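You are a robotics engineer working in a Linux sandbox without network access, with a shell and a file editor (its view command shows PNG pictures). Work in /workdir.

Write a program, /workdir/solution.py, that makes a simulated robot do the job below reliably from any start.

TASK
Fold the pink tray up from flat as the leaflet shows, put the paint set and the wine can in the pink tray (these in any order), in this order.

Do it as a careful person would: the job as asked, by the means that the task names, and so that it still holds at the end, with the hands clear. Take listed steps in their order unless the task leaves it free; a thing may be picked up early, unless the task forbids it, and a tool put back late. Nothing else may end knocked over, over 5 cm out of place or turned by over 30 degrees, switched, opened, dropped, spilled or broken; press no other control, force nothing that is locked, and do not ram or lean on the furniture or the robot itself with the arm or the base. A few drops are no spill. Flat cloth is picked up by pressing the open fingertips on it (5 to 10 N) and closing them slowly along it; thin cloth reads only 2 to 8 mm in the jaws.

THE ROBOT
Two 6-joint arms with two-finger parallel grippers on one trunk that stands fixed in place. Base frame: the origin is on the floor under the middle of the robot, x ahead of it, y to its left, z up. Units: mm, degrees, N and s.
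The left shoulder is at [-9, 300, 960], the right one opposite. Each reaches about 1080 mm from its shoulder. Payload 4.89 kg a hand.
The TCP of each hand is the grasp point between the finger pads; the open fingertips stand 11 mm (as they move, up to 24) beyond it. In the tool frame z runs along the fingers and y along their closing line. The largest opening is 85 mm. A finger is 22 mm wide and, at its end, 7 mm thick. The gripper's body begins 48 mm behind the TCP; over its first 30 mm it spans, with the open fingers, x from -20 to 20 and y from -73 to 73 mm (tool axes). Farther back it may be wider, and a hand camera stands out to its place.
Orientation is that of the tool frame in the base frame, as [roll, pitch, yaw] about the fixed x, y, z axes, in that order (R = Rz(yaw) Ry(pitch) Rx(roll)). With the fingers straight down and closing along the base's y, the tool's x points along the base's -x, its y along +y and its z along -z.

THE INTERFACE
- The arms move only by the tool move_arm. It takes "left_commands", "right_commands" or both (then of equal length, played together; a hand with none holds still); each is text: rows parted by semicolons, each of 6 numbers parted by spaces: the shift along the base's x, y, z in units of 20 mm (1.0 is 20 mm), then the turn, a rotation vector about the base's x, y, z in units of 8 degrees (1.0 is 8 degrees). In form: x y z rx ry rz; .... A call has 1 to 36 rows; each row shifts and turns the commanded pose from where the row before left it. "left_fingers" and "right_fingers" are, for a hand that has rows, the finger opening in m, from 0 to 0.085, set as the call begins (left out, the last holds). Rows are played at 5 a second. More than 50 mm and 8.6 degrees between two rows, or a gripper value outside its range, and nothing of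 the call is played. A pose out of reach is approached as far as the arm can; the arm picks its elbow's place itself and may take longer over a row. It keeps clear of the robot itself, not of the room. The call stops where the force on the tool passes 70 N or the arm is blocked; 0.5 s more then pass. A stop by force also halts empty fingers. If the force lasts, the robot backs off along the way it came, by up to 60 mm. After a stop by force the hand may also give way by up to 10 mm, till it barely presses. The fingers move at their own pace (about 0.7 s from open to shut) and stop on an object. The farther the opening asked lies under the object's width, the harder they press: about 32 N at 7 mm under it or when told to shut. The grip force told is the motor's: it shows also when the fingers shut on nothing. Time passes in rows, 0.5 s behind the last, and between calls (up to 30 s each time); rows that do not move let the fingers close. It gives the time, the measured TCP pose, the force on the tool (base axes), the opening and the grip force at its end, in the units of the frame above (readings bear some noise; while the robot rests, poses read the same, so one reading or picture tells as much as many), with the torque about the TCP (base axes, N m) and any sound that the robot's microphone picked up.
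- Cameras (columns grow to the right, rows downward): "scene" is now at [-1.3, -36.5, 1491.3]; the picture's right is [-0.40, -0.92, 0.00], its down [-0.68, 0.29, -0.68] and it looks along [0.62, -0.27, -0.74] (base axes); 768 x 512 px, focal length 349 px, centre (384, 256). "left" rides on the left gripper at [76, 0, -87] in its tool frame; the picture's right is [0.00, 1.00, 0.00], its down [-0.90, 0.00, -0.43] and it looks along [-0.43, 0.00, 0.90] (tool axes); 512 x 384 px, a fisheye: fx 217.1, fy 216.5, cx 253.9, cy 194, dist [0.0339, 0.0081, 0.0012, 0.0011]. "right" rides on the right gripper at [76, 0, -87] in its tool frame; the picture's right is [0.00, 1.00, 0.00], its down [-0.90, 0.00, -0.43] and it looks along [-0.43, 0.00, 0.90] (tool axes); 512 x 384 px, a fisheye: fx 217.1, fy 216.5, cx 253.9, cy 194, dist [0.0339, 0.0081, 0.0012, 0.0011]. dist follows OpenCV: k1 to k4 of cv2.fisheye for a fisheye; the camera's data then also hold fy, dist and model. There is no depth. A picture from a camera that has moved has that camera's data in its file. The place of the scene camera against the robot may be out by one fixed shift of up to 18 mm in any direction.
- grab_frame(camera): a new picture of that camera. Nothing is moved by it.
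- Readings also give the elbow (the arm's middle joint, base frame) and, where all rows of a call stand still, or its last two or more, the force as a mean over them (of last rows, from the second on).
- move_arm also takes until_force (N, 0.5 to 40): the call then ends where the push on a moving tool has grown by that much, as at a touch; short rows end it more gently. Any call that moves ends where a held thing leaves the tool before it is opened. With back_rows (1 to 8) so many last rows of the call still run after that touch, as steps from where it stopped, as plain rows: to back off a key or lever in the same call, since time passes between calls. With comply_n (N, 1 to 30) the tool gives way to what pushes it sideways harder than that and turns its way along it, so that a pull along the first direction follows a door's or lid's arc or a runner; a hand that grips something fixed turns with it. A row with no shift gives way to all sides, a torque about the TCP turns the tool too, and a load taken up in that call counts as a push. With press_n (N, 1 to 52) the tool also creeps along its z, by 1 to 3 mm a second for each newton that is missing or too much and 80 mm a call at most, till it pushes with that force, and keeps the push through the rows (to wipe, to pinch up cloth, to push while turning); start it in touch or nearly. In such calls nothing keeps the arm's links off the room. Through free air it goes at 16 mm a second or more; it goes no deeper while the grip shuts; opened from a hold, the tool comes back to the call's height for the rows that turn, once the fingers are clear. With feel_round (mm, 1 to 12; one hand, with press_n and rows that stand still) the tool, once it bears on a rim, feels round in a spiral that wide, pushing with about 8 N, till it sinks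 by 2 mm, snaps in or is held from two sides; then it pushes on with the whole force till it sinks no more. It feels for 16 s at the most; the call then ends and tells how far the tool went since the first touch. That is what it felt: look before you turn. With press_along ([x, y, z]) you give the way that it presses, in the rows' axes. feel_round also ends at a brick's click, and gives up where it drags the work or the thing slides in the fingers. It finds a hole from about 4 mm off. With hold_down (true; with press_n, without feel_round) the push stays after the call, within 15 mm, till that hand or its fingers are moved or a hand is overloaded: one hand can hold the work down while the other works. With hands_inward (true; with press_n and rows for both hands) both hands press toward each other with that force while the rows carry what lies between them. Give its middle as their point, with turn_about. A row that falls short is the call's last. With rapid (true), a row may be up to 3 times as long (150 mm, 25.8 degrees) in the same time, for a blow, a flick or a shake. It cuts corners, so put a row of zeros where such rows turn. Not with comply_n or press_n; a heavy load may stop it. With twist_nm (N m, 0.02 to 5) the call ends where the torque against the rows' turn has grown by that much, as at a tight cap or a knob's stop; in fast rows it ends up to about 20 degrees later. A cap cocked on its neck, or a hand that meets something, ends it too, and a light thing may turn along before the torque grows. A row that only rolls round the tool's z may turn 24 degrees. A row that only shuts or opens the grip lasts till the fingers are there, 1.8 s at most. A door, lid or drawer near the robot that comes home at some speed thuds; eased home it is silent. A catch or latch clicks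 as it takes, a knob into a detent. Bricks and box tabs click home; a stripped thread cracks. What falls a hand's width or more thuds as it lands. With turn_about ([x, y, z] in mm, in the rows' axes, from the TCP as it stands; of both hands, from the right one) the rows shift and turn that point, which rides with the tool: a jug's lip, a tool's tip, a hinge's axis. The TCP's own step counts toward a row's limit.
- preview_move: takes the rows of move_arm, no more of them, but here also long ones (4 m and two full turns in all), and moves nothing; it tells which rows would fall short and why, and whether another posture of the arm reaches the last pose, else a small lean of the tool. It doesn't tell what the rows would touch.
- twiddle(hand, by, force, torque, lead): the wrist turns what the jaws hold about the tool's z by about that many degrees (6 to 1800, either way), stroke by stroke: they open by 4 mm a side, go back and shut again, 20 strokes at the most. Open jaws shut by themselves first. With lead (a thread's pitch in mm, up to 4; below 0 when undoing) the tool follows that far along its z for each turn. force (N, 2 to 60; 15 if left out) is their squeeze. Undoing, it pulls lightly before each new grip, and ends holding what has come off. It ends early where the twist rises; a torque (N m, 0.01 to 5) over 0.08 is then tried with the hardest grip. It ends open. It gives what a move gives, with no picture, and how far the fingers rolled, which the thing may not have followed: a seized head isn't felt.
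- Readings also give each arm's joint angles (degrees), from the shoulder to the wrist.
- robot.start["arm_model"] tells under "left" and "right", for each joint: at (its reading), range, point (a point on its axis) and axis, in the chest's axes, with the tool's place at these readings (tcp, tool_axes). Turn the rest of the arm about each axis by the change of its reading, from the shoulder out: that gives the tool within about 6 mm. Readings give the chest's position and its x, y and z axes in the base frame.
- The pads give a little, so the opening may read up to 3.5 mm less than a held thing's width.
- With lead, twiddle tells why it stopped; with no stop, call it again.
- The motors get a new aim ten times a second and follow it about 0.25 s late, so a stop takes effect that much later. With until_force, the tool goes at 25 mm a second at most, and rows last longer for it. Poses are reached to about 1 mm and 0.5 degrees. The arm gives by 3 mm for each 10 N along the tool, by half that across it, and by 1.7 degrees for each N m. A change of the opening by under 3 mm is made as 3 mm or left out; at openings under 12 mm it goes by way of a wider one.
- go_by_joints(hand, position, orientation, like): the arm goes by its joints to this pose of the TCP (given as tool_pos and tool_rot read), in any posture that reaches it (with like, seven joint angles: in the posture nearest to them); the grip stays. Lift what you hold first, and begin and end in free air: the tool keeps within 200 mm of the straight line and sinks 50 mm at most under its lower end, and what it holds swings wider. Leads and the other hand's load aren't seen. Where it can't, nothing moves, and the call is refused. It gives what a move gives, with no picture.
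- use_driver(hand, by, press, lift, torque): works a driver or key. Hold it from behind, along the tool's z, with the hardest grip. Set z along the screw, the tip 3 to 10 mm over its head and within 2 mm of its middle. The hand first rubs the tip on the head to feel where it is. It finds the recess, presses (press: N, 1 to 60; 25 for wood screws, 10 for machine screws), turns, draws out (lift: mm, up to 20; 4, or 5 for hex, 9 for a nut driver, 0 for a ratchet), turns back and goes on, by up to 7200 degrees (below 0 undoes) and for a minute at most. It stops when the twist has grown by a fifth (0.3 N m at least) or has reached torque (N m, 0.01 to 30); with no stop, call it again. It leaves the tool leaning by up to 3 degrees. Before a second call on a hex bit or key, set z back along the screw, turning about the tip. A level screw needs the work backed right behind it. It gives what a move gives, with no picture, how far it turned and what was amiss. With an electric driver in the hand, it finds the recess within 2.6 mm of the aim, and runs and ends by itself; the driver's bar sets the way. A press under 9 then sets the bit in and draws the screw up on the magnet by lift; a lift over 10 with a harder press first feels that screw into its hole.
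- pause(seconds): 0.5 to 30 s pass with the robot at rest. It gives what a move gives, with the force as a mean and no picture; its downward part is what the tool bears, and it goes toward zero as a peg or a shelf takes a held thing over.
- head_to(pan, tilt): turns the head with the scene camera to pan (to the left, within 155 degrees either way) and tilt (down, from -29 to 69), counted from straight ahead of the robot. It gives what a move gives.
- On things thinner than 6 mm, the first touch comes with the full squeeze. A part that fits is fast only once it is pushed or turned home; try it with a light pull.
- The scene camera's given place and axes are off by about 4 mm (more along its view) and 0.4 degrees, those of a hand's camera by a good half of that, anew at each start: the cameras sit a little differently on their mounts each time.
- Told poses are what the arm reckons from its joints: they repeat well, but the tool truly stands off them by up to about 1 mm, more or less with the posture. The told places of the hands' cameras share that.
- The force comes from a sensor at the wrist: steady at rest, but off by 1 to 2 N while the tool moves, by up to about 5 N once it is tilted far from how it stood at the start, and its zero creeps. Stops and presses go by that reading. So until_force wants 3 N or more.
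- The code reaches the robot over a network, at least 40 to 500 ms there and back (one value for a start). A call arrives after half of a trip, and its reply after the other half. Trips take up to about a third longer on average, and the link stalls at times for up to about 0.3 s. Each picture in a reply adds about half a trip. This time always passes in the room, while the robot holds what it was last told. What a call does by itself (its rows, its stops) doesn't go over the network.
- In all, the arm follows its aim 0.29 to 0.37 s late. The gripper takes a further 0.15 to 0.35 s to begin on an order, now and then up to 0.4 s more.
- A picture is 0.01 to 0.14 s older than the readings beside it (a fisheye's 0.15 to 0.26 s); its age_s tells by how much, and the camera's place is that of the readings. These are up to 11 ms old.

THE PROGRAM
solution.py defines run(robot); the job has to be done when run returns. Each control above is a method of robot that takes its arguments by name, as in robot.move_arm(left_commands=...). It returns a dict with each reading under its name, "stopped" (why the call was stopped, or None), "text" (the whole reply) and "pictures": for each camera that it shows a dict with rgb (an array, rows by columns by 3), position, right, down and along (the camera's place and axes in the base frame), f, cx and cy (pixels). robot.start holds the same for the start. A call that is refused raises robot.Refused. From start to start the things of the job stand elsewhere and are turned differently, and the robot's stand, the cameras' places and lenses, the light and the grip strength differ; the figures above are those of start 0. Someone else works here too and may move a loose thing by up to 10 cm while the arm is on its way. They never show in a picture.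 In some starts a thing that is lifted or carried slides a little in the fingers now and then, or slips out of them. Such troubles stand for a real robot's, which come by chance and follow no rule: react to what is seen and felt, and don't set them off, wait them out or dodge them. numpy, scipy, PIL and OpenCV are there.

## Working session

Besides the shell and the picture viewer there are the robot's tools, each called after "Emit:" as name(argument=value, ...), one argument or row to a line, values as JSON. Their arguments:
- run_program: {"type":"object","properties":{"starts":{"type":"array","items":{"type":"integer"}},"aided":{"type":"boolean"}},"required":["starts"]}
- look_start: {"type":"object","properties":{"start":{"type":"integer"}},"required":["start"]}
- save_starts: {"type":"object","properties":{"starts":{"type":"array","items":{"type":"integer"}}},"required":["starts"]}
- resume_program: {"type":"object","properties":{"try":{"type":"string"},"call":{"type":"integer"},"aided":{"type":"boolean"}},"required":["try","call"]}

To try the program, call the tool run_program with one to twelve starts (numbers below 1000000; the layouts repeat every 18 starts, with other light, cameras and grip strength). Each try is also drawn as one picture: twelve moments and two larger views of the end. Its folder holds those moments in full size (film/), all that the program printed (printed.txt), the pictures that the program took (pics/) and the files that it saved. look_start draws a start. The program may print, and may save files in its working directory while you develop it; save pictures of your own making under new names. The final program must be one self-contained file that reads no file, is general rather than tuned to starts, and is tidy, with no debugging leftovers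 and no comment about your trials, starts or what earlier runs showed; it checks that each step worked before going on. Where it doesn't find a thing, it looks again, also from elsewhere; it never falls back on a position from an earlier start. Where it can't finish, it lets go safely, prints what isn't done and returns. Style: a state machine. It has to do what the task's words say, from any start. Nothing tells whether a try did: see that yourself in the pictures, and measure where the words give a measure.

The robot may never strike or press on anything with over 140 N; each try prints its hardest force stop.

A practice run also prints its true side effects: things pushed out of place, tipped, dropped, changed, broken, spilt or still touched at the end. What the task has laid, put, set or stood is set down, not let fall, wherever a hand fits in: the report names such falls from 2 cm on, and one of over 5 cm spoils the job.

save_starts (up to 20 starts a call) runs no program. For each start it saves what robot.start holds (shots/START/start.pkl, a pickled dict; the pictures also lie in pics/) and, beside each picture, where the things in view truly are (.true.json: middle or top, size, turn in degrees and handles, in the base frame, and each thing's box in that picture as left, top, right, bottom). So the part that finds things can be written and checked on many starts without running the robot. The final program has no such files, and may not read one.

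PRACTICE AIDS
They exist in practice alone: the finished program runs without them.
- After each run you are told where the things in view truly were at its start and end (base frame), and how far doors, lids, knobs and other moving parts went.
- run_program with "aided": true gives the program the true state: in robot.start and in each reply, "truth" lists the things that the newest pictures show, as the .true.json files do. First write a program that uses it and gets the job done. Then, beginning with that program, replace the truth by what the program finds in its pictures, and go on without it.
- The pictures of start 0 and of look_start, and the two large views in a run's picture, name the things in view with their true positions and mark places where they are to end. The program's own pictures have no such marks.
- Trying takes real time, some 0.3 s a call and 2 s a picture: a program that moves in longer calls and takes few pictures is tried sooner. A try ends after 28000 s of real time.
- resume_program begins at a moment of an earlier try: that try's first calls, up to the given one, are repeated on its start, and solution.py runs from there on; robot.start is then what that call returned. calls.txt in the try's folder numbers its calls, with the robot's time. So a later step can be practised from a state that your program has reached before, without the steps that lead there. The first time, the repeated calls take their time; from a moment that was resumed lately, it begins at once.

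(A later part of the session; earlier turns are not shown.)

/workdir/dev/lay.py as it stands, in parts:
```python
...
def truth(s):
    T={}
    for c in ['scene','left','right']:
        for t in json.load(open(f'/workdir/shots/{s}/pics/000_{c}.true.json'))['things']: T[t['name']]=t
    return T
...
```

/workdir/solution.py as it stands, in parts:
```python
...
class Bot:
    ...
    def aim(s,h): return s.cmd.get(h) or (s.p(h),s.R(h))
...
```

```bash
cd /workdir; ls; ls dev runs; cat dev/lib.py; cat dev/e10.py
```

```text
dev
pics
runs
shots
solution.py
start0
dev:
e1.py
e10.py
e11.py
e2.py
e3.py
e4.py
e5.py
e6.py
e7.py
e8.py
e9.py
lay.py
lib.py
vis.py

runs:
002_start4
003_start5
004_start5
005_start5
006_start5
007_start5
008_start5
009_start5
010_start5
011_start5
012_start5
013_start5
014_start5
import numpy as np, cv2, math, pickle
from scipy.spatial.transform import Rotation as Rot

def unit(v):
    v=np.asarray(v,float); return v/np.linalg.norm(v)
def frame(z,y):
    z=unit(z); y=np.asarray(y,float); y=unit(y-z*(y@z)); return np.column_stack([np.cross(y,z),y,z])
def frame_x(z,x):
    z=unit(z); x=np.asarray(x,float); x=unit(x-z*(x@z)); return np.column_stack([x,np.cross(z,x),z])
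def rot(axis,deg): return Rot.from_rotvec(unit(axis)*math.radians(deg)).as_matrix()
Z=np.array([0,0,1.])
class Bot:
    def __init__(s,robot):
        s.r=robot; s.last=dict(robot.start); s.truth={}; s.note(robot.start); s.cmd={}
    def note(s,d):
        s.last={**s.last,**d}
        t=d.get('truth')
        if t:
            if isinstance(t,dict): t=t.get('things',t)
            for x in t: s.truth[x['name']]=x
        return d
    def p(s,h): return np.array(s.last[h+'_tool_pos'],float)
    def R(s,h): return Rot.from_euler('xyz',s.last[h+'_tool_rot'],degrees=True).as_matrix()
    def F(s,h): return np.array(s.last[h+'_ft_force'],float)
    def gap(s,h): return s.last[h+'_finger_gap']
    def aim(s,h): return s.cmd.get(h) or (s.p(h),s.R(h))
    def rows(s,h,way,mm=30,deg=7):
        p,R=s.aim(h); out=[]
        for q,Q in way:
            q=np.asarray(q,float); Q=R if Q is None else Q
            w=Rot.from_matrix(Q@R.T).as_rotvec(degrees=True)
            n=max(1,math.ceil(np.linalg.norm(q-p)/mm-1e-6),math.ceil(np.linalg.norm(w)/deg-1e-6))
            out+= [np.r_[(q-p)/n/20,w/n/8]]*n
            p,R=q,Q
        return out
    def play(s,rows,fingers={},**kw):
        n=max(len(r) for r in rows.values())
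        for i in range(0,n,36):
            a={}
            m=min(36,n-i)
            for h,r in rows.items():
                r=list(r[i:i+m]); r+=[np.zeros(6)]*(m-len(r))
                a[h+'_commands']='; '.join(' '.join('%.4f'%v for v in x) for x in r)
                if h in fingers and i==0: a[h+'_fingers']=fingers[h]/1000
            for h,r in rows.items():
                p,R=s.aim(h)
                for x in r[i:i+m]: p=p+x[:3]*20; R=Rot.from_rotvec(x[3:]*8,degrees=True).as_matrix()@R
                s.cmd[h]=(p,R)
            d=s.note(s.r.move_arm(**a,**kw))
            if d['stopped'] or 'press_n' in kw:
                for h in rows: s.cmd[h]=(s.p(h),s.cmd[h][1] if Rot.from_matrix(s.R(h)@s.cmd[h][1].T).magnitude()<0.03 else s.R(h))
            if d['stopped']: print('   STOP',d['stopped'][:70]); break
        return d
    def go(s,h,p,R=None,mm=30,deg=7,gap=None,**kw):
        return s.path(h,[(p,R)],mm,deg,gap,**kw)
    def path(s,h,way,mm=30,deg=7,gap=None,**kw):
        return s.play({h:s.rows(h,way,mm,deg)},{} if gap is None else {h:gap},**kw)
    def grip(s,h,gap,n=4):
        return s.play({h:[np.zeros(6)]*n},{h:gap})
    def pic(s,c):
        return s.note(s.r.grab_frame(camera=c))['pictures'][c]
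    def show(s,h,tag=''):
        print(tag,h,'t',s.last['clock'],'p',s.last[h+'_tool_pos'],'r',s.last[h+'_tool_rot'],'F',s.last[h+'_ft_force'],'gap',s.gap(h),s.last[h+'_finger_force'])
    def hinges(s):
        print('   ',{n[10:]:t['now'] for n,t in s.truth.items() if 'now' in t},s.truth['pink tray']['centre'],s.truth['pink tray']['yaw'],s.truth['pink tray']['tilt'])
CAM_P=np.array([76,0,-87.]); 
CAM_R=np.column_stack([[0,1,0],unit([-0.903,0,-0.43]),unit([-0.43,0,0.903])])
def tool_for_cam(pos,along,right):
    a=unit(along); r=np.asarray(right,float); r=unit(r-a*(r@a)); C=np.column_stack([r,np.cross(a,r),a])
    R=C@CAM_R.T
    return np.asarray(pos,float)-R@CAM_P,R
import builtins
_log=open('log.txt','w')
def print(*a):
    builtins.print(*a,file=_log,flush=True)
SH={'front wall':'Fw','back wall':'Bw','right front ear':'RFe','right back ear':'RBe','left front ear':'LFe','left back ear':'LBe','right outer wall':'Ro','right wall top':'Rt','right inner wall':'Ri','left outer wall':'Lo','left wall top':'Lt','left inner wall':'Li'}
def hinges(s,tag=''):
    T=s.truth['pink tray']
    print('   ',tag,' '.join('%s=%g'%(k,s.truth['pink tray '+n]['now']) for n,k in SH.items() if 'pink tray '+n in s.truth and abs(s.truth['pink tray '+n]['now'])>0.4),T['centre'],T['yaw'],T['tilt'])
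Bot.hinges=hinges
class Tray:
    def __init__(s,b):
        T=b.truth['pink tray']; s.c=np.array([*T['centre'][:2],740.]); a=math.radians(T['yaw'])
        s.u=np.array([math.cos(a),math.sin(a),0]); 
        if s.u[0]<0: s.u=-s.u
        s.v=np.cross(Z,s.u); s.M=np.column_stack([s.u,s.v,Z])
    def P(s,u,v,z): return s.c+s.M@[u,v,z]
    def D(s,u,v,z): return s.M@[u,v,z]
    def loc(s,p): return np.round(s.M.T@(p-s.c),1)
def sd(a): return math.sin(math.radians(a))
def cd(a): return math.cos(math.radians(a))
np.set_printoptions(suppress=True)
def tip_len(gap): return np.interp(gap,[0,20,40,60,85],[24,23.3,21.3,17.8,11])
def slide(b,h,c0,c1,turn,ydir,F=12,gap=50):
    R=frame(-Z,ydir); z=741.5+tip_len(gap)
    b.go(h,[c0[0],c0[1],z+130],R,gap=gap,mm=45,deg=8)
    b.go(h,[c0[0],c0[1],z+6],R)
    b.go(h,[c0[0],c0[1],z-8],R,mm=2,until_force=4); b.show(h,'touch')
    b.play({h:[np.zeros(6)]*4},press_n=F)
    n=max(2,math.ceil(abs(turn)/6),math.ceil(np.linalg.norm(c1[:2]-c0[:2])/10))
    b.play({h:[np.r_[(c1[:2]-c0[:2])/n/20,0,0,0,turn/n/8]]*n},press_n=F); b.show(h,'slid'); b.hinges()
    b.go(h,b.p(h)+Z*130)
def hold(b,h,p,R,gap=40,F=25):
    z=741.5+tip_len(gap)
    b.go(h,[p[0],p[1],1100],R,gap=gap,mm=45,deg=8)
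    b.go(h,[p[0],p[1],z+6],R)
    b.go(h,[p[0],p[1],z-8],R,mm=2,until_force=4)
    b.play({h:[np.zeros(6)]*5},press_n=F,hold_down=True,press_along=[0,0,-1]); b.show(h,'hold')
def sync(b,h):
    p,R=b.aim(h)
    if np.linalg.norm(b.p(h)-p)>1.0: p=b.p(h)
    if Rot.from_matrix(b.R(h)@R.T).magnitude()>0.012: R=b.R(h)
    b.cmd[h]=(p,R)
def fly(b,h,way,gap=None):
    d=b.path(h,way,mm=45,deg=8,gap=gap)
    if d['stopped'] and 'held thing' in d['stopped']: d=b.path(h,way,mm=45,deg=8,gap=gap)
    elif d['stopped']: raise SystemExit
    sync(b,h); return d
def support(R,n,rho=1.2):
    x,y,z=R.T@-n
    return 11*abs(x)+(7-rho)*abs(y)-rho*z+rho*math.hypot(y,z)
def touch_pose(hinge,d,n,r,R):
    return hinge+r*d+(0.75+support(R,n))*n-24*R[:,2],R
def face(T,out):
    "turn the tray frame by 180 so that -v (or +u) faces out"
    if -T.v@out<0: T.u,T.v=-T.u,-T.v; T.M=np.column_stack([T.u,T.v,Z])
    return T
def hold(b,h,p,R,gap=40,F=25):
    z=741.5+tip_len(gap)
    fly(b,h,[([p[0],p[1],980],R),([p[0],p[1],z+5],R)],gap=gap)
    b.go(h,[p[0],p[1],z-8],R,mm=3,until_force=4)
    b.play({h:[np.zeros(6)]*4},press_n=F,hold_down=True,press_along=[0,0,-1]); b.show(h,'hold')
def unhold(b,C):
    p=b.p('left'); fly(b,'left',[(p+Z*180,None),([C[0]-120,C[1]+230,1050],None)])
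def fold_wall(b,T,top=137,u=0):
    zt=T.D(0,sd(45),-cd(45)); R=frame_x(zt,-T.u if T.u[0]>0 else T.u)
    tip=lambda v,z:(T.P(u,v,z)-24*zt,R)
    fly(b,'right',[tip(-160,90),tip(-155,-15)],gap=0)
    arc=lambda a,r=38:touch_pose(T.P(u,-71,0.75),T.D(0,-cd(a),sd(a)),T.D(0,-sd(a),-cd(a)),r,R)
    b.path('right',[tip(-135,-15),tip(-116,-15)]+[arc(a) for a in np.linspace(0,top,15)],mm=10); b.hinges('top'); print(T.loc(b.p('right')),T.loc(b.aim('right')[0]))
    b.path('right',[arc(a) for a in np.linspace(top,75,6)]+[tip(-110,60)],mm=12); b.hinges('rest')
def turn(b,T,g,ydir,C,ang,lift=0):
    R=frame(-Z,ydir); p=T.P(*g,48)
    fly(b,'right',[(b.p('right')+Z*60,None),(p+Z*70,R),(p,R)],gap=30)
    b.grip('right',0,4); b.show('right','grip'); b.hinges()
    way=[(C*k+T.c*(1-k)+rot(Z,ang*k)@(p-T.c)+Z*lift,rot(Z,ang*k)@R) for k in np.linspace(0,1,int(abs(ang)/7.5)+2)]
    b.path('right',way,mm=20,deg=8); b.show('right','turned'); b.hinges()
    b.grip('right',30,4); b.hinges('open')
    fly(b,'right',[(b.p('right')+Z*80,None)]); b.hinges('off')
def fold_ear(b,T,su,sv,R,top=137,z=12):
    def arc(a,r=38):
        return touch_pose(T.P(su*108.3,sv*71,z),T.D(su*cd(a),-sv*sd(a),0),T.D(su*sd(a),sv*cd(a),0),r,R)
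    p,_=arc(-20)
    fly(b,'right',[(p+Z*65,R)],gap=0)
    b.path('right',[(p,R)],mm=25)
    b.path('right',[arc(a) for a in np.linspace(0,top,13)],mm=12); b.hinges('top'); b.show('right')
    w=[arc(a) for a in np.linspace(top,70,6)]
    b.path('right',w+[(w[-1][0]+Z*65,R)],mm=20); b.hinges('rest')
def push(b,T,dist):
    R=frame(-Z,T.u); p=T.P(0,142,11)
    fly(b,'right',[(p+Z*120,R),(p+Z*4,R)],gap=85)
    b.go('right',p-Z*8,R,mm=3,until_force=4)
    b.play({'right':[np.r_[-T.v*(dist+8)/6/20,0,0,0]]*6},press_n=3); b.hinges('pushed')
    fly(b,'right',[(b.p('right')+T.v*3+Z*10,None),(b.p('right')+Z*80,None)])
import time
def run(robot):
    b=Bot(robot); T=Tray(b); out=np.array([0,-1.,0]); t0=time.time()
    C=np.array([645,-70,740.])
    fly(b,'left',[([C[0]-120,C[1]+230,1050],None)],gap=40)
    push(b,T,70)
    fly(b,'right',[([600,-260,860],None)]); b.pic('scene'); T=face(Tray(b),out)
    RL=frame_x(-Z,[0,1,0])
    hold(b,'left',T.c,RL)
    fold_wall(b,T); unhold(b,C); print('real',time.time()-t0,b.last['clock'])
    T=face(Tray(b),out)
    turn(b,T,(0,-71),T.v,C,177)
    fly(b,'right',[([600,-260,900],frame(-Z,[0,1,0]))]); b.pic('scene'); T=face(Tray(b),out)
    hold(b,'left',T.c,RL)
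    fold_wall(b,T); print('real',time.time()-t0,b.last['clock'])
    b.pic('left');b.pic('scene')
```

```bash
cd /workdir; ls runs/014*; cat runs/014*/log.txt; cat runs/014*/calls.txt | cut -c1-220 | head -60; cat dev/vis.py; cat dev/lay.py
```

```text
calls.txt
film
film.png
log.txt
pics
printed.txt
solution.py
    pushed  [637.0, 0.0, 741.0] -177.0 0
   STOP stopped in row 4 (left hand): the force on the tool changed by as much
hold left t 22.2 p [637.7, 0.8, 763.6] r [-179.8, -0.1, 90.3] F [-3.4, 3.2, 25.1] gap 41.6 6.1
   STOP stopped in row 6 (right hand): the force on the tool passed its limit 
    top  [637.0, 1.0, 741.0] -176.0 0
[   0.7 -170.     3.1] [   0.7 -170.     3.1]
   STOP stopped in row 5 (right hand): the force on the tool passed its limit 
    rest  [638.0, 1.0, 741.0] -176.0 0
real 47.34618854522705 33.6
grip right t 39.7 p [641.6, -67.7, 789.1] r [179.3, -0.1, -175.7] F [-0.2, -0.4, 0.5] gap 0.0 30.9
      [638.0, 1.0, 741.0] -176.0 0
turned right t 45.6 p [644.1, 1.0, 788.4] r [180.0, -0.2, 1.2] F [0.0, 0.0, 0.2] gap 0.0 30.5
      [638.0, 1.0, 741.0] -176.0 0
    open  [638.0, 1.0, 741.0] -176.0 0
    off  [638.0, 1.0, 741.0] -176.0 0
hold left t 58.8 p [594.5, 63.1, 982.9] r [-179.8, -0.1, 90.3] F [0.0, 0.1, 0.2] gap 40.0 0.0
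    top  [638.0, 1.0, 741.0] -176.0 0
[ -0.3 -25.3 131.8] [  0.  -60.8  44.3]
    rest  [638.0, 1.0, 741.0] -176.0 0
real 84.03965640068054 64.8
1 2.0 s move_arm
2 5.2 s move_arm
3 6.6 s move_arm
4 7.8 s move_arm
5 9.9 s move_arm
6 11.5 s move_arm
7 13.9 s move_arm
8 14.2 s grab_frame
9 18.8 s move_arm
10 20.4 s move_arm
11 22.2 s move_arm
12 27.1 s move_arm
13 29.0 s move_arm
14 30.6 s move_arm
15 33.6 s move_arm
16 37.5 s move_arm
17 39.7 s move_arm
18 45.6 s move_arm
19 48.0 s move_arm
20 49.4 s move_arm
21 51.0 s move_arm
22 51.2 s grab_frame
23 53.2 s move_arm
24 54.6 s move_arm
25 55.8 s move_arm
26 57.0 s move_arm
27 58.8 s move_arm
28 60.6 s move_arm
29 61.8 s move_arm
30 63.0 s move_arm
31 64.8 s move_arm
32 65.1 s grab_frame
33 65.5 s grab_frame
import numpy as np, cv2, json, math
from PIL import Image
def load(path):
    c=json.load(open(path.replace('.png','.json')))
    c={k:(np.array(v) if isinstance(v,list) else v) for k,v in c.items()}
    c['rgb']=np.array(Image.open(path).convert('RGB')); return c
def project(c,P):
    d=np.asarray(P,float)-c['position']
    x,y,z=d@c['right'],d@c['down'],d@c['along']
    if c.get('model')=='fisheye':
        r=np.hypot(x,y)+1e-9; t=np.arctan2(r,z); k=c['dist']; t2=t*t
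        td=t*(1+t2*(k[0]+t2*(k[1]+t2*(k[2]+t2*k[3]))))
        return np.stack([c['cx']+c['f']*td*x/r,c['cy']+c['fy']*td*y/r],-1)
    z=np.maximum(z,1e-6)
    return np.stack([c['cx']+c['f']*x/z,c['cy']+c['f']*y/z],-1)
def rectify(c,o,u,v,ur,vr,s=1):
    U,V=np.meshgrid(np.arange(ur[0],ur[1],1/s),np.arange(vr[1],vr[0],-1/s))
    P=np.asarray(o,float)+U[...,None]*u+V[...,None]*v
    m=project(c,P).astype(np.float32)
    return cv2.remap(c['rgb'],m[...,0],m[...,1],cv2.INTER_CUBIC)
from vis import *
import pickle
def truth(s):
    T={}
    for c in ['scene','left','right']:
        for t in json.load(open(f'/workdir/shots/{s}/pics/000_{c}.true.json'))['things']: T[t['name']]=t
    return T
if __name__=='__main__':
    S=0.3; W=int(1100*S);H=int(1150*S)
    M=np.zeros((H*3,W*6,3),np.uint8)
    for s in range(18):
        c=load(f'../shots/{s}/pics/000_scene.png'); T=truth(s)
        im=rectify(c,[0,0,740],np.array([0,-1,0]),np.array([1,0,0]),(-450,650),(100,1250),S)[:H,:W].copy()
        px=lambda p:(int((450-p[1])*S),int((1250-p[0])*S))
        for n in ['leaflet','paint set','wine can']:
            if n in T:
                t=T[n];a=math.radians(t['yaw']);u=np.array([math.cos(a),math.sin(a)]);v=np.array([-u[1],u[0]]);cc=np.array(t['centre'][:2])
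                cv2.polylines(im,[np.array([px(cc+i*u*t['size'][0]/2+j*v*t['size'][1]/2) for i,j in [(1,1),(1,-1),(-1,-1),(-1,1)]])],True,(255,255,0))
        cv2.circle(im,px([60,-420]),int(925*S),(0,255,0));cv2.circle(im,px([60,420]),int(925*S),(0,255,255))
        cv2.putText(im,str(s),(5,20),0,0.7,(255,0,0),2)
        M[s//6*H:s//6*H+H,s%6*W:s%6*W+W]=im
    Image.fromarray(M).save('/tmp/a.png')
```

View /workdir/runs/014_start5/film.png

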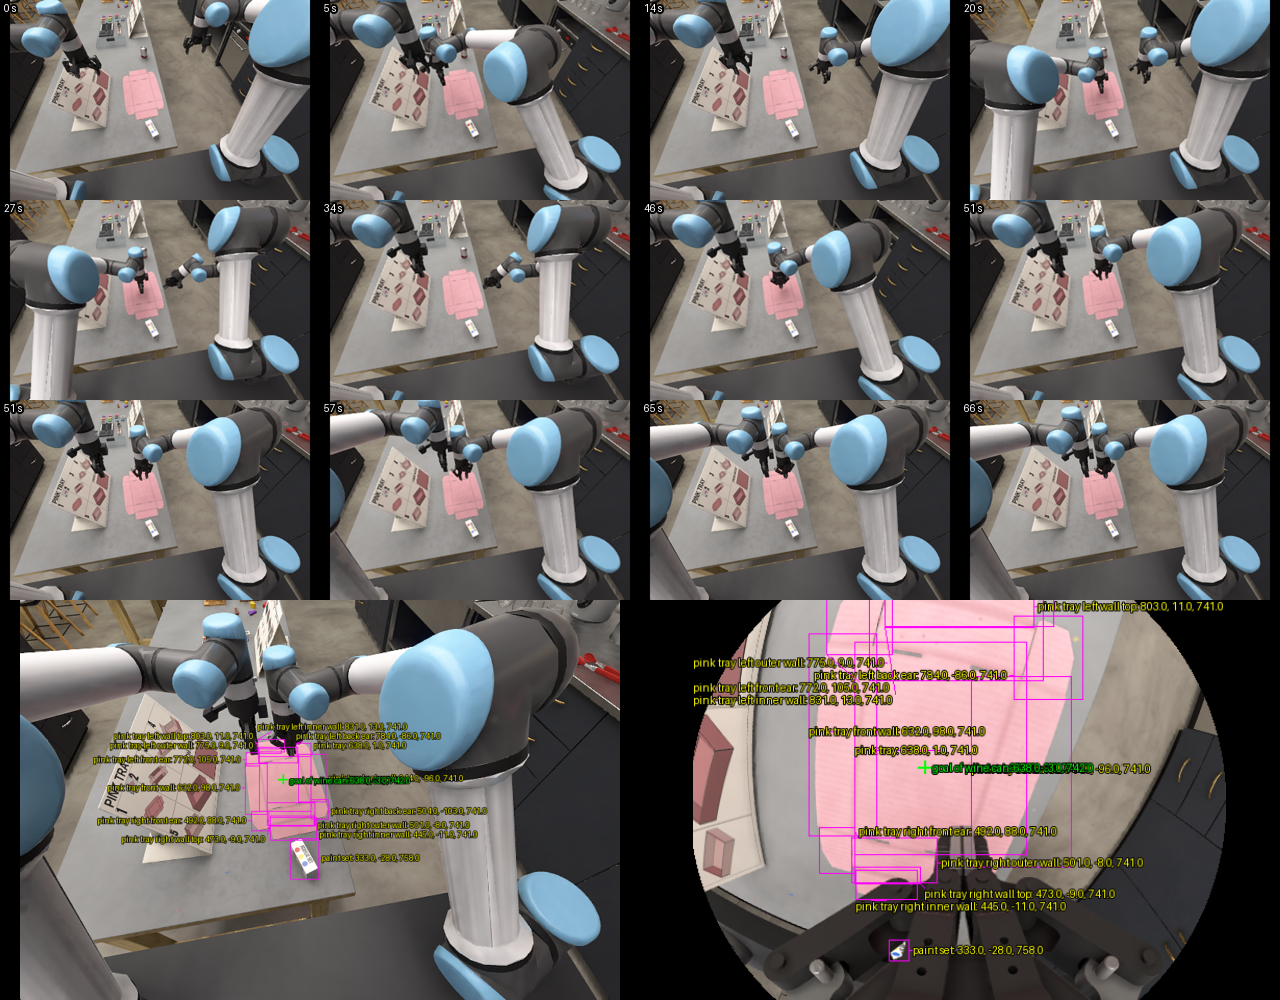

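```bash
cd /workdir; cat runs/014*/printed.txt | head -30; ls runs/014*/film runs/014*/pics; cat runs/013*/log.txt; cat dev/e11.py; cd dev; python lay.py
```

```text
runs/014_start5/film:
00_0s.png
01_5s.png
02_14s.png
03_20s.png
04_27s.png
05_34s.png
06_46s.png
07_51s.png
08_51s.png
09_57s.png
10_65s.png
11_66s.png

runs/014_start5/pics:
000_left.json
000_left.png
000_right.json
000_right.png
000_scene.json
000_scene.png
010_scene.json
010_scene.png
030_scene.json
030_scene.png
042_left.json
042_left.png
043_scene.json
043_scene.png
   STOP stopped in row 3 (right hand): the force on the tool changed by as muc
closed 6 [0, -40, 0] 0 -> [  1. -18.   0.] 1.0 [-0.4  3.1  7.2] 0.0
   STOP stopped in row 4 (right hand): the force on the tool changed by as muc
closed 14 [0, 40, 0] 0 -> [ 4. 21.  0.] 0.0 [ 0.  -5.9 12.9] 0.0
   STOP stopped in row 4 (right hand): the force on the tool changed by as muc
open 6 [0, -40, 0] 0 -> [  1. -29.   0.] 0.0 [-0.1  3.3  6.6] 85.5
   STOP stopped in row 4 (right hand): the force on the tool changed by as muc
open 14 [0, 40, 0] 0 -> [ 2. 30.  0.] 0.0 [-0.1 -4.   8.1] 87.6
   STOP stopped in row 1 (right hand): the held thing left the tool; the comma
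   STOP stopped in row 4 (right hand): the force on the tool changed by as muc
open 8 [0, 0, 0] 20 -> [0. 0. 0.] 0.0 [-1.3  0.2  8. ] 85.5
   STOP stopped in row 4 (right hand): the force on the tool changed by as muc
g20 6 [0, -40, 0] 0 -> [  0. -25.   0.] 1.0 [0.5 2.1 5.7] 19.5
   STOP stopped in row 3 (right hand): the force on the tool changed by as muc
g60 6 [0, 40, 0] 0 -> [ 0. 16.  0.] -1.0 [ 0.5 -2.2  4.8] 60.1
   STOP stopped in row 3 (right hand): the force on the tool changed by as muc
g60 6 [0, 0, 0] -20 -> [0. 0. 0.] 0.0 [-0.1 -1.2  6.1] 60.1
   STOP stopped in row 4 (right hand): the force on the tool changed by as muc
push [  4. -60.   0.] [-0.3  2.   3.2]
      [649.0, -64.0, 741.0] -176.0 0
def run(robot):
    b=Bot(robot); T=Tray(b)
    fly(b,'left',[([520,200,1050],None)],gap=0)
    def drag(name,R,gap,F,d,turn=0,n=6):
        T=Tray(b); c0=T.c.copy(); y0=b.truth['pink tray']['yaw']; p=T.c+Z*(1.5+tip_len(gap))
        fly(b,'right',[(p+Z*25,R),(p+Z*4,R)],gap=gap)
        b.go('right',p-Z*8,R,mm=3,until_force=4)
        b.play({'right':[np.zeros(6)]*2+[np.r_[np.array(d)/n/20,0,0,turn/n/8]]*n},press_n=F)
        print(name,F,d,turn,'->',Tray(b).c-c0,b.truth['pink tray']['yaw']-y0,b.F('right'),b.gap('right'))
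        fly(b,'right',[(b.p('right')+Z*25,None)])
    R=frame(-Z,T.u)
    fly(b,'right',[(T.c+Z*100,R)],gap=0)
    drag('closed',R,0,6,[0,-40,0])
    drag('closed',R,0,14,[0,40,0])
    drag('open',R,85,6,[0,-40,0])
    drag('open',R,85,14,[0,40,0])
    drag('open',R,85,8,[0,0,0],20)
    drag('g20',R,20,6,[0,-40,0])
    drag('g60',R,60,6,[0,40,0],0,2)
    drag('g60',R,60,6,[0,0,0],-20)
    T=Tray(b); c0=T.c.copy(); R=frame(-Z,T.u); p=T.P(0,142,11)
    fly(b,'right',[(p+Z*25,R),(p+Z*4,R)],gap=85)
    b.go('right',p-Z*8,R,mm=3,until_force=4)
    b.play({'right':[np.r_[-T.v*68/8/20,0,0,0]]*8},press_n=3); print('push',Tray(b).c-c0,b.F('right')); b.hinges()
    fly(b,'right',[(b.p('right')+Z*50,None)])
```

View /tmp/a.png

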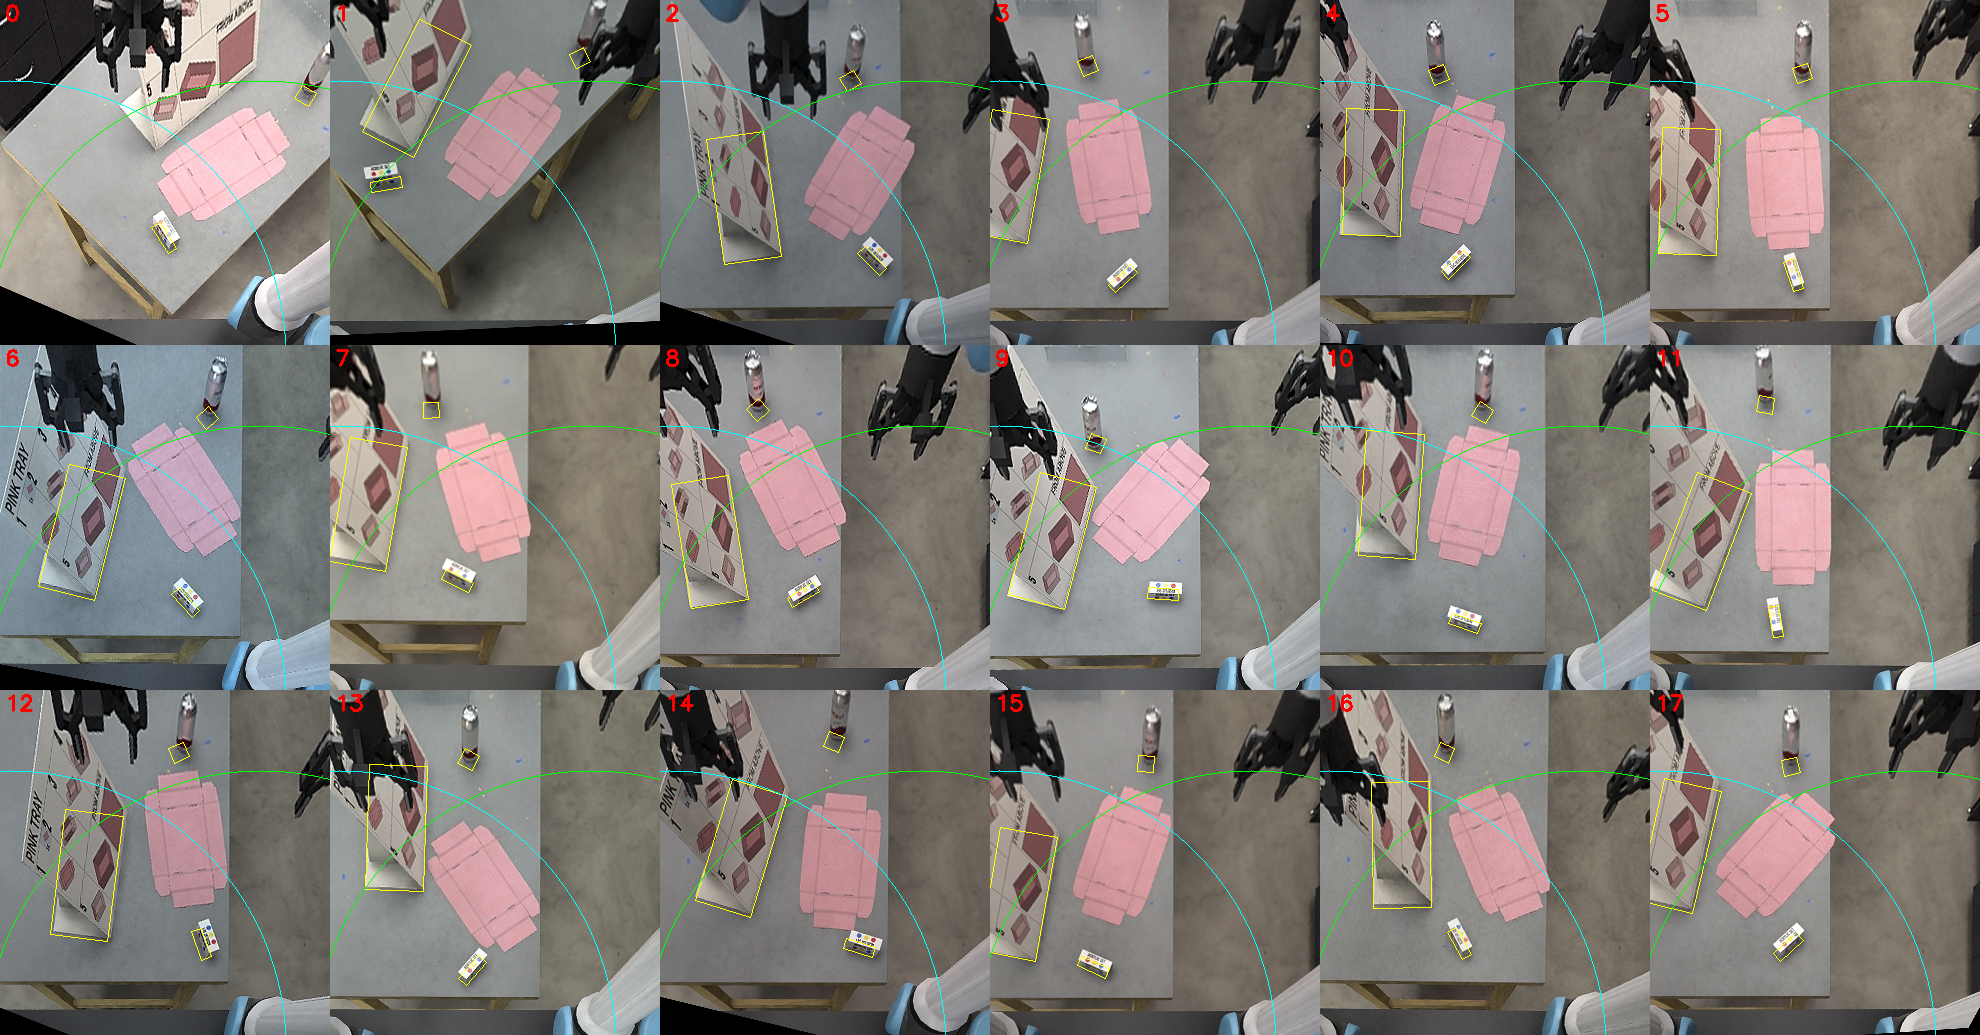

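```bash
cd /workdir/dev; cat > lib2.py <<'EOF'
import math, builtins, time
import numpy as np, cv2
from scipy.spatial.transform import Rotation as Rot
np.set_printoptions(suppress=True,precision=1)
_log=open('log.txt','w')
def print(*a): builtins.print(*a,file=_log,flush=True)
Z=np.array([0,0,1.])
def unit(v):
    v=np.asarray(v,float); return v/np.linalg.norm(v)
def frame(z,y):
    z=unit(z); y=np.asarray(y,float); y=unit(y-z*(y@z)); return np.column_stack([np.cross(y,z),y,z])
def frame_x(z,x):
    z=unit(z); x=np.asarray(x,float); x=unit(x-z*(x@z)); return np.column_stack([x,np.cross(z,x),z])
def rot(axis,deg): return Rot.from_rotvec(unit(axis)*math.radians(deg)).as_matrix()
def sd(a): return math.sin(math.radians(a))
def cd(a): return math.cos(math.radians(a))
def tip_len(gap): return np.interp(gap,[0,20,40,60,85],[24,23.3,21.3,17.8,11])
class Fail(Exception): pass
SH={'front wall':'Fw','back wall':'Bw','right front ear':'RFe','right back ear':'RBe','left front ear':'LFe','left back ear':'LBe','right outer wall':'Ro','right wall top':'Rt','right inner wall':'Ri','left outer wall':'Lo','left wall top':'Lt','left inner wall':'Li'}
class World:
    def __init__(s,robot):
        s.r=robot; s.last={}; s.truth={}; s.note(robot.start)
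        s.L=Arm(s,'left'); s.R=Arm(s,'right')
    def note(s,d):
        s.last.update(d)
        for x in d.get('truth') or []: s.truth[x['name']]=x
        for k in d:
            if 'sound' in k or 'heard' in k: print('   SOUND',k,d[k])
        return d
    def pic(s,c): return s.note(s.r.grab_frame(camera=c))['pictures'][c]
    def hinges(s,tag=''):
        T=s.truth['pink tray']
        print('  ',s.last['clock'],tag,' '.join('%s=%g'%(k,s.truth['pink tray '+n]['now']) for n,k in SH.items() if 'pink tray '+n in s.truth and abs(s.truth['pink tray '+n]['now'])>0.4),T['centre'],T['yaw'],T['tilt'],'F',s.R.F,'gap',s.R.gap)
class Arm:
    def __init__(s,w,name): s.w=w; s.n=name; s.aim=(s.p,s.R)
    @property
    def p(s): return np.array(s.w.last[s.n+'_tool_pos'],float)
    @property
    def R(s): return Rot.from_euler('xyz',s.w.last[s.n+'_tool_rot'],degrees=True).as_matrix()
    @property
    def F(s): return np.array(s.w.last[s.n+'_ft_force'],float)
    @property
    def gap(s): return s.w.last[s.n+'_finger_gap']
    @property
    def q(s): return np.array(s.w.last[s.n+'_joint angles'])
    def rows(s,way,mm,deg):
        p,R=s.aim; out=[]
        for q,Q in way:
            q=np.asarray(q,float); Q=R if Q is None else Q
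            w=Rot.from_matrix(Q@R.T).as_rotvec(degrees=True)
            n=max(1,math.ceil(np.linalg.norm(q-p)/mm-1e-6),math.ceil(np.linalg.norm(w)/deg-1e-6))
            out+=[np.r_[(q-p)/n/20,w/n/8]]*n
            p,R=q,Q
        return out
    def play(s,rows,gap=None,**kw):
        for i in range(0,len(rows),36):
            part=rows[i:i+36]
            a={s.n+'_commands':'; '.join(' '.join('%.4f'%v for v in x) for x in part)}
            if gap is not None and i==0: a[s.n+'_fingers']=gap/1000
            p,R=s.aim
            for x in part: p=p+x[:3]*20; R=Rot.from_rotvec(x[3:]*8,degrees=True).as_matrix()@R
            s.aim=(p,R)
            d=s.w.note(s.w.r.move_arm(**a,**kw))
            if 'click' in d['text'] or 'thud' in d['text']: print('   TEXT',[l for l in d['text'].split('\n') if 'click' in l or 'thud' in l])
            if d['stopped'] or 'press_n' in kw:
                s.aim=(s.p,R if Rot.from_matrix(s.R@R.T).magnitude()<0.03 else s.R)
            if d['stopped']:
                if 'changed by' not in d['stopped']: print('   STOP',d['stopped'][:80])
                return d['stopped']
    def move(s,way,mm=30,deg=7,gap=None,**kw): return s.play(s.rows(way,mm,deg),gap,**kw)
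    def grip(s,gap,n=4): return s.play([np.zeros(6)]*n,gap)
    def sync(s):
        p,R=s.aim
        s.aim=(s.p if np.linalg.norm(s.p-p)>1 else p, s.R if Rot.from_matrix(s.R@R.T).magnitude()>0.012 else R)
    def fly(s,way,gap=None):
        st=s.move(way,48,8.4,gap)
        if st and 'held thing' in st: st=s.move(way,48,8.4,gap)
        miss=np.linalg.norm(s.p-s.aim[0]); ang=math.degrees(Rot.from_matrix(s.R@s.aim[1].T).magnitude())
        if st or miss>20 or ang>4:
            print('FAIL',s.n,st,miss,ang,s.p,s.q,s.w.last['text'][:300]); raise Fail
        s.sync()
class Tray:
    def __init__(s,w,side=None,out=None):
        T=w.truth['pink tray']; s.c=np.array([*T['centre'][:2],740.]); a=T['yaw']
        s.u=np.array([cd(a),sd(a),0])
        if side=='wall' and -np.cross(Z,s.u)@out<0 or side=='end' and s.u@out<0: s.u=-s.u
        s.v=np.cross(Z,s.u); s.M=np.column_stack([s.u,s.v,Z])
    def P(s,u,v,z): return s.c+s.M@[u,v,z]
    def D(s,u,v,z): return s.M@[u,v,z]
    def loc(s,p): return np.round(s.M.T@(p-s.c),1)
def support(R,n,rho=1.2):
    x,y,z=R.T@-n
    return 11*abs(x)+(7-rho)*abs(y)-rho*z+rho*math.hypot(y,z)
def touch_pose(hinge,d,n,r,R):
    return hinge+r*d+(0.75+support(R,n))*n-24*R[:,2],R
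def park(w,C): w.L.fly([([C[0]-130,C[1]+380,1080],frame_x(-Z,[0,1,0]))],gap=40)
def hold(w,p,gap=40,F=25):
    R=frame_x(-Z,[0,1,0]); z=741.5+tip_len(gap); L=w.L
    L.fly([([p[0],p[1]+60,1040],R),([p[0],p[1],900],R),([p[0],p[1],z+5],R)],gap=gap)
    L.move([([p[0],p[1],z-8],R)],mm=3,until_force=4)
    L.play([np.zeros(6)]*4,press_n=F,hold_down=True,press_along=[0,0,-1]); print('hold',L.p,L.F)
def unhold(w,C):
    p=w.L.p; w.L.fly([(p+Z*140,None),([p[0],p[1]+60,1040],None),([C[0]-130,C[1]+380,1080],None)])
def push(w,T,dist):
    A=w.R; R=frame(-Z,T.u if T.u[0]>0 else -T.u); p=T.P(0,142,11)
    A.fly([(p+Z*120,R),(p+Z*4,R)],gap=85)
    print(A.move([(p-Z*8,R)],mm=3,until_force=4),A.p)
    A.play([np.r_[-T.v*(dist+8)/8/20,0,0,0]]*8,press_n=3); w.hinges('pushed')
    A.fly([(A.p+T.v*3+Z*10,None),(A.p+Z*80,None)])
def fold_wall(w,T,top=137,u=0):
    A=w.R; zt=T.D(0,sd(45),-cd(45)); R=frame_x(zt,T.u if T.u[0]>0 else -T.u)
    tip=lambda v,z:(T.P(u,v,z)-24*zt,R)
    A.fly([tip(-160,90),tip(-155,-15)],gap=0)
    arc=lambda a,r=38:touch_pose(T.P(u,-71,0.75),T.D(0,-cd(a),sd(a)),T.D(0,-sd(a),-cd(a)),r,R)
    A.move([tip(-135,-15),tip(-116,-15)]+[arc(a) for a in np.linspace(0,top,15)],mm=10); w.hinges('top')
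    A.move([arc(a) for a in np.linspace(top,75,6)]+[tip(-110,60),tip(-140,110)],mm=15); w.hinges('rest')
def heading(R): return math.degrees(math.atan2(-R[1,0],-R[0,0]))
def turn(w,T,g,C,ang,lift=0):
    A=w.R; p=T.P(*g,48)
    opts=[frame(-Z,s*T.v) for s in (1,-1)]
    R=min(opts,key=lambda R:abs(heading(R)+ang/2-20))
    h0=heading(A.aim[1]); h1=heading(R); mid=rot(Z,(h0+h1)/2)@frame(-Z,[0,1,0])
    A.fly([((A.p+p)/2*[1,1,0]+Z*900,mid),(p+Z*70,R),(p,R)],gap=30)
    A.grip(0,4); w.hinges('grip')
    way=[(C*k+T.c*(1-k)+rot(Z,ang*k)@(p-T.c)+Z*lift,rot(Z,ang*k)@R) for k in np.linspace(0,1,int(abs(ang)/8)+2)]
    A.move(way,mm=20,deg=8.4); w.hinges('turned'); print(A.q)
    A.grip(30,4)
    A.fly([(A.aim[0]+Z*80,None)]); w.hinges('off')
def aside(w,C):
    A=w.R; R=frame(-Z,[0,1,0]); h=heading(A.aim[1]); p=np.array([C[0],C[1]-190,900])
    A.fly([((A.p+p)/2,rot(Z,h/2)@R),(p,R)])
def fold_ear(w,T,sv,R,top=137,z=12):
    A=w.R
    def arc(a,r=38):
        return touch_pose(T.P(108.3,sv*71,z),T.D(cd(a),-sv*sd(a),0),T.D(sd(a),sv*cd(a),0),r,R)
    p,_=arc(-20)
    A.fly([(p+Z*65,R),(p,R)],gap=0)
    A.move([arc(a) for a in np.linspace(0,top,13)],mm=12); w.hinges('top')
    way=[arc(a) for a in np.linspace(top,70,6)]
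    A.move(way+[(way[-1][0]+Z*65,R)],mm=20); w.hinges('rest')
def angle_to(a,b): return math.degrees(math.atan2(np.cross(a,b)[2],a@b))
EOF
cat > e12.py <<'EOF'
def run(robot):
  try:
    w=World(robot); out=np.array([0,-1.,0]); t0=time.time()
    C=np.array([660,-80,740.])
    park(w,C)
    push(w,Tray(w,'wall',out),75)
    aside(w,C); w.pic('scene'); T=Tray(w,'wall',out)
    if T.c[1]>-60: return
    hold(w,T.c); fold_wall(w,T); w.pic('right'); unhold(w,C)
    T=Tray(w,'wall',out)
    turn(w,T,(0,-71),C,angle_to(T.v,-out)+180)
    aside(w,C); w.pic('scene'); T=Tray(w,'wall',out)
    hold(w,T.c); fold_wall(w,T); w.pic('right'); unhold(w,C)
    T=Tray(w,'wall',out)
    turn(w,T,(0,-71),C,90)
    for k in range(2):
        aside(w,C); w.pic('scene'); T=Tray(w,'end',out)
        hold(w,T.P(-45,0,0))
        for sv in (1,-1): fold_ear(w,T,sv,frame_x(-Z,out))
        aside(w,C); w.pic('right')
        if k==1: break
        unhold(w,C); T=Tray(w,'end',out)
        turn(w,T,(0,-71),C,180)
    print('real',time.time()-t0,w.last['clock'])
    w.pic('scene')
  except Fail: pass
EOF
cat lib2.py e12.py > ../solution.py
```

```text
(no output)
```

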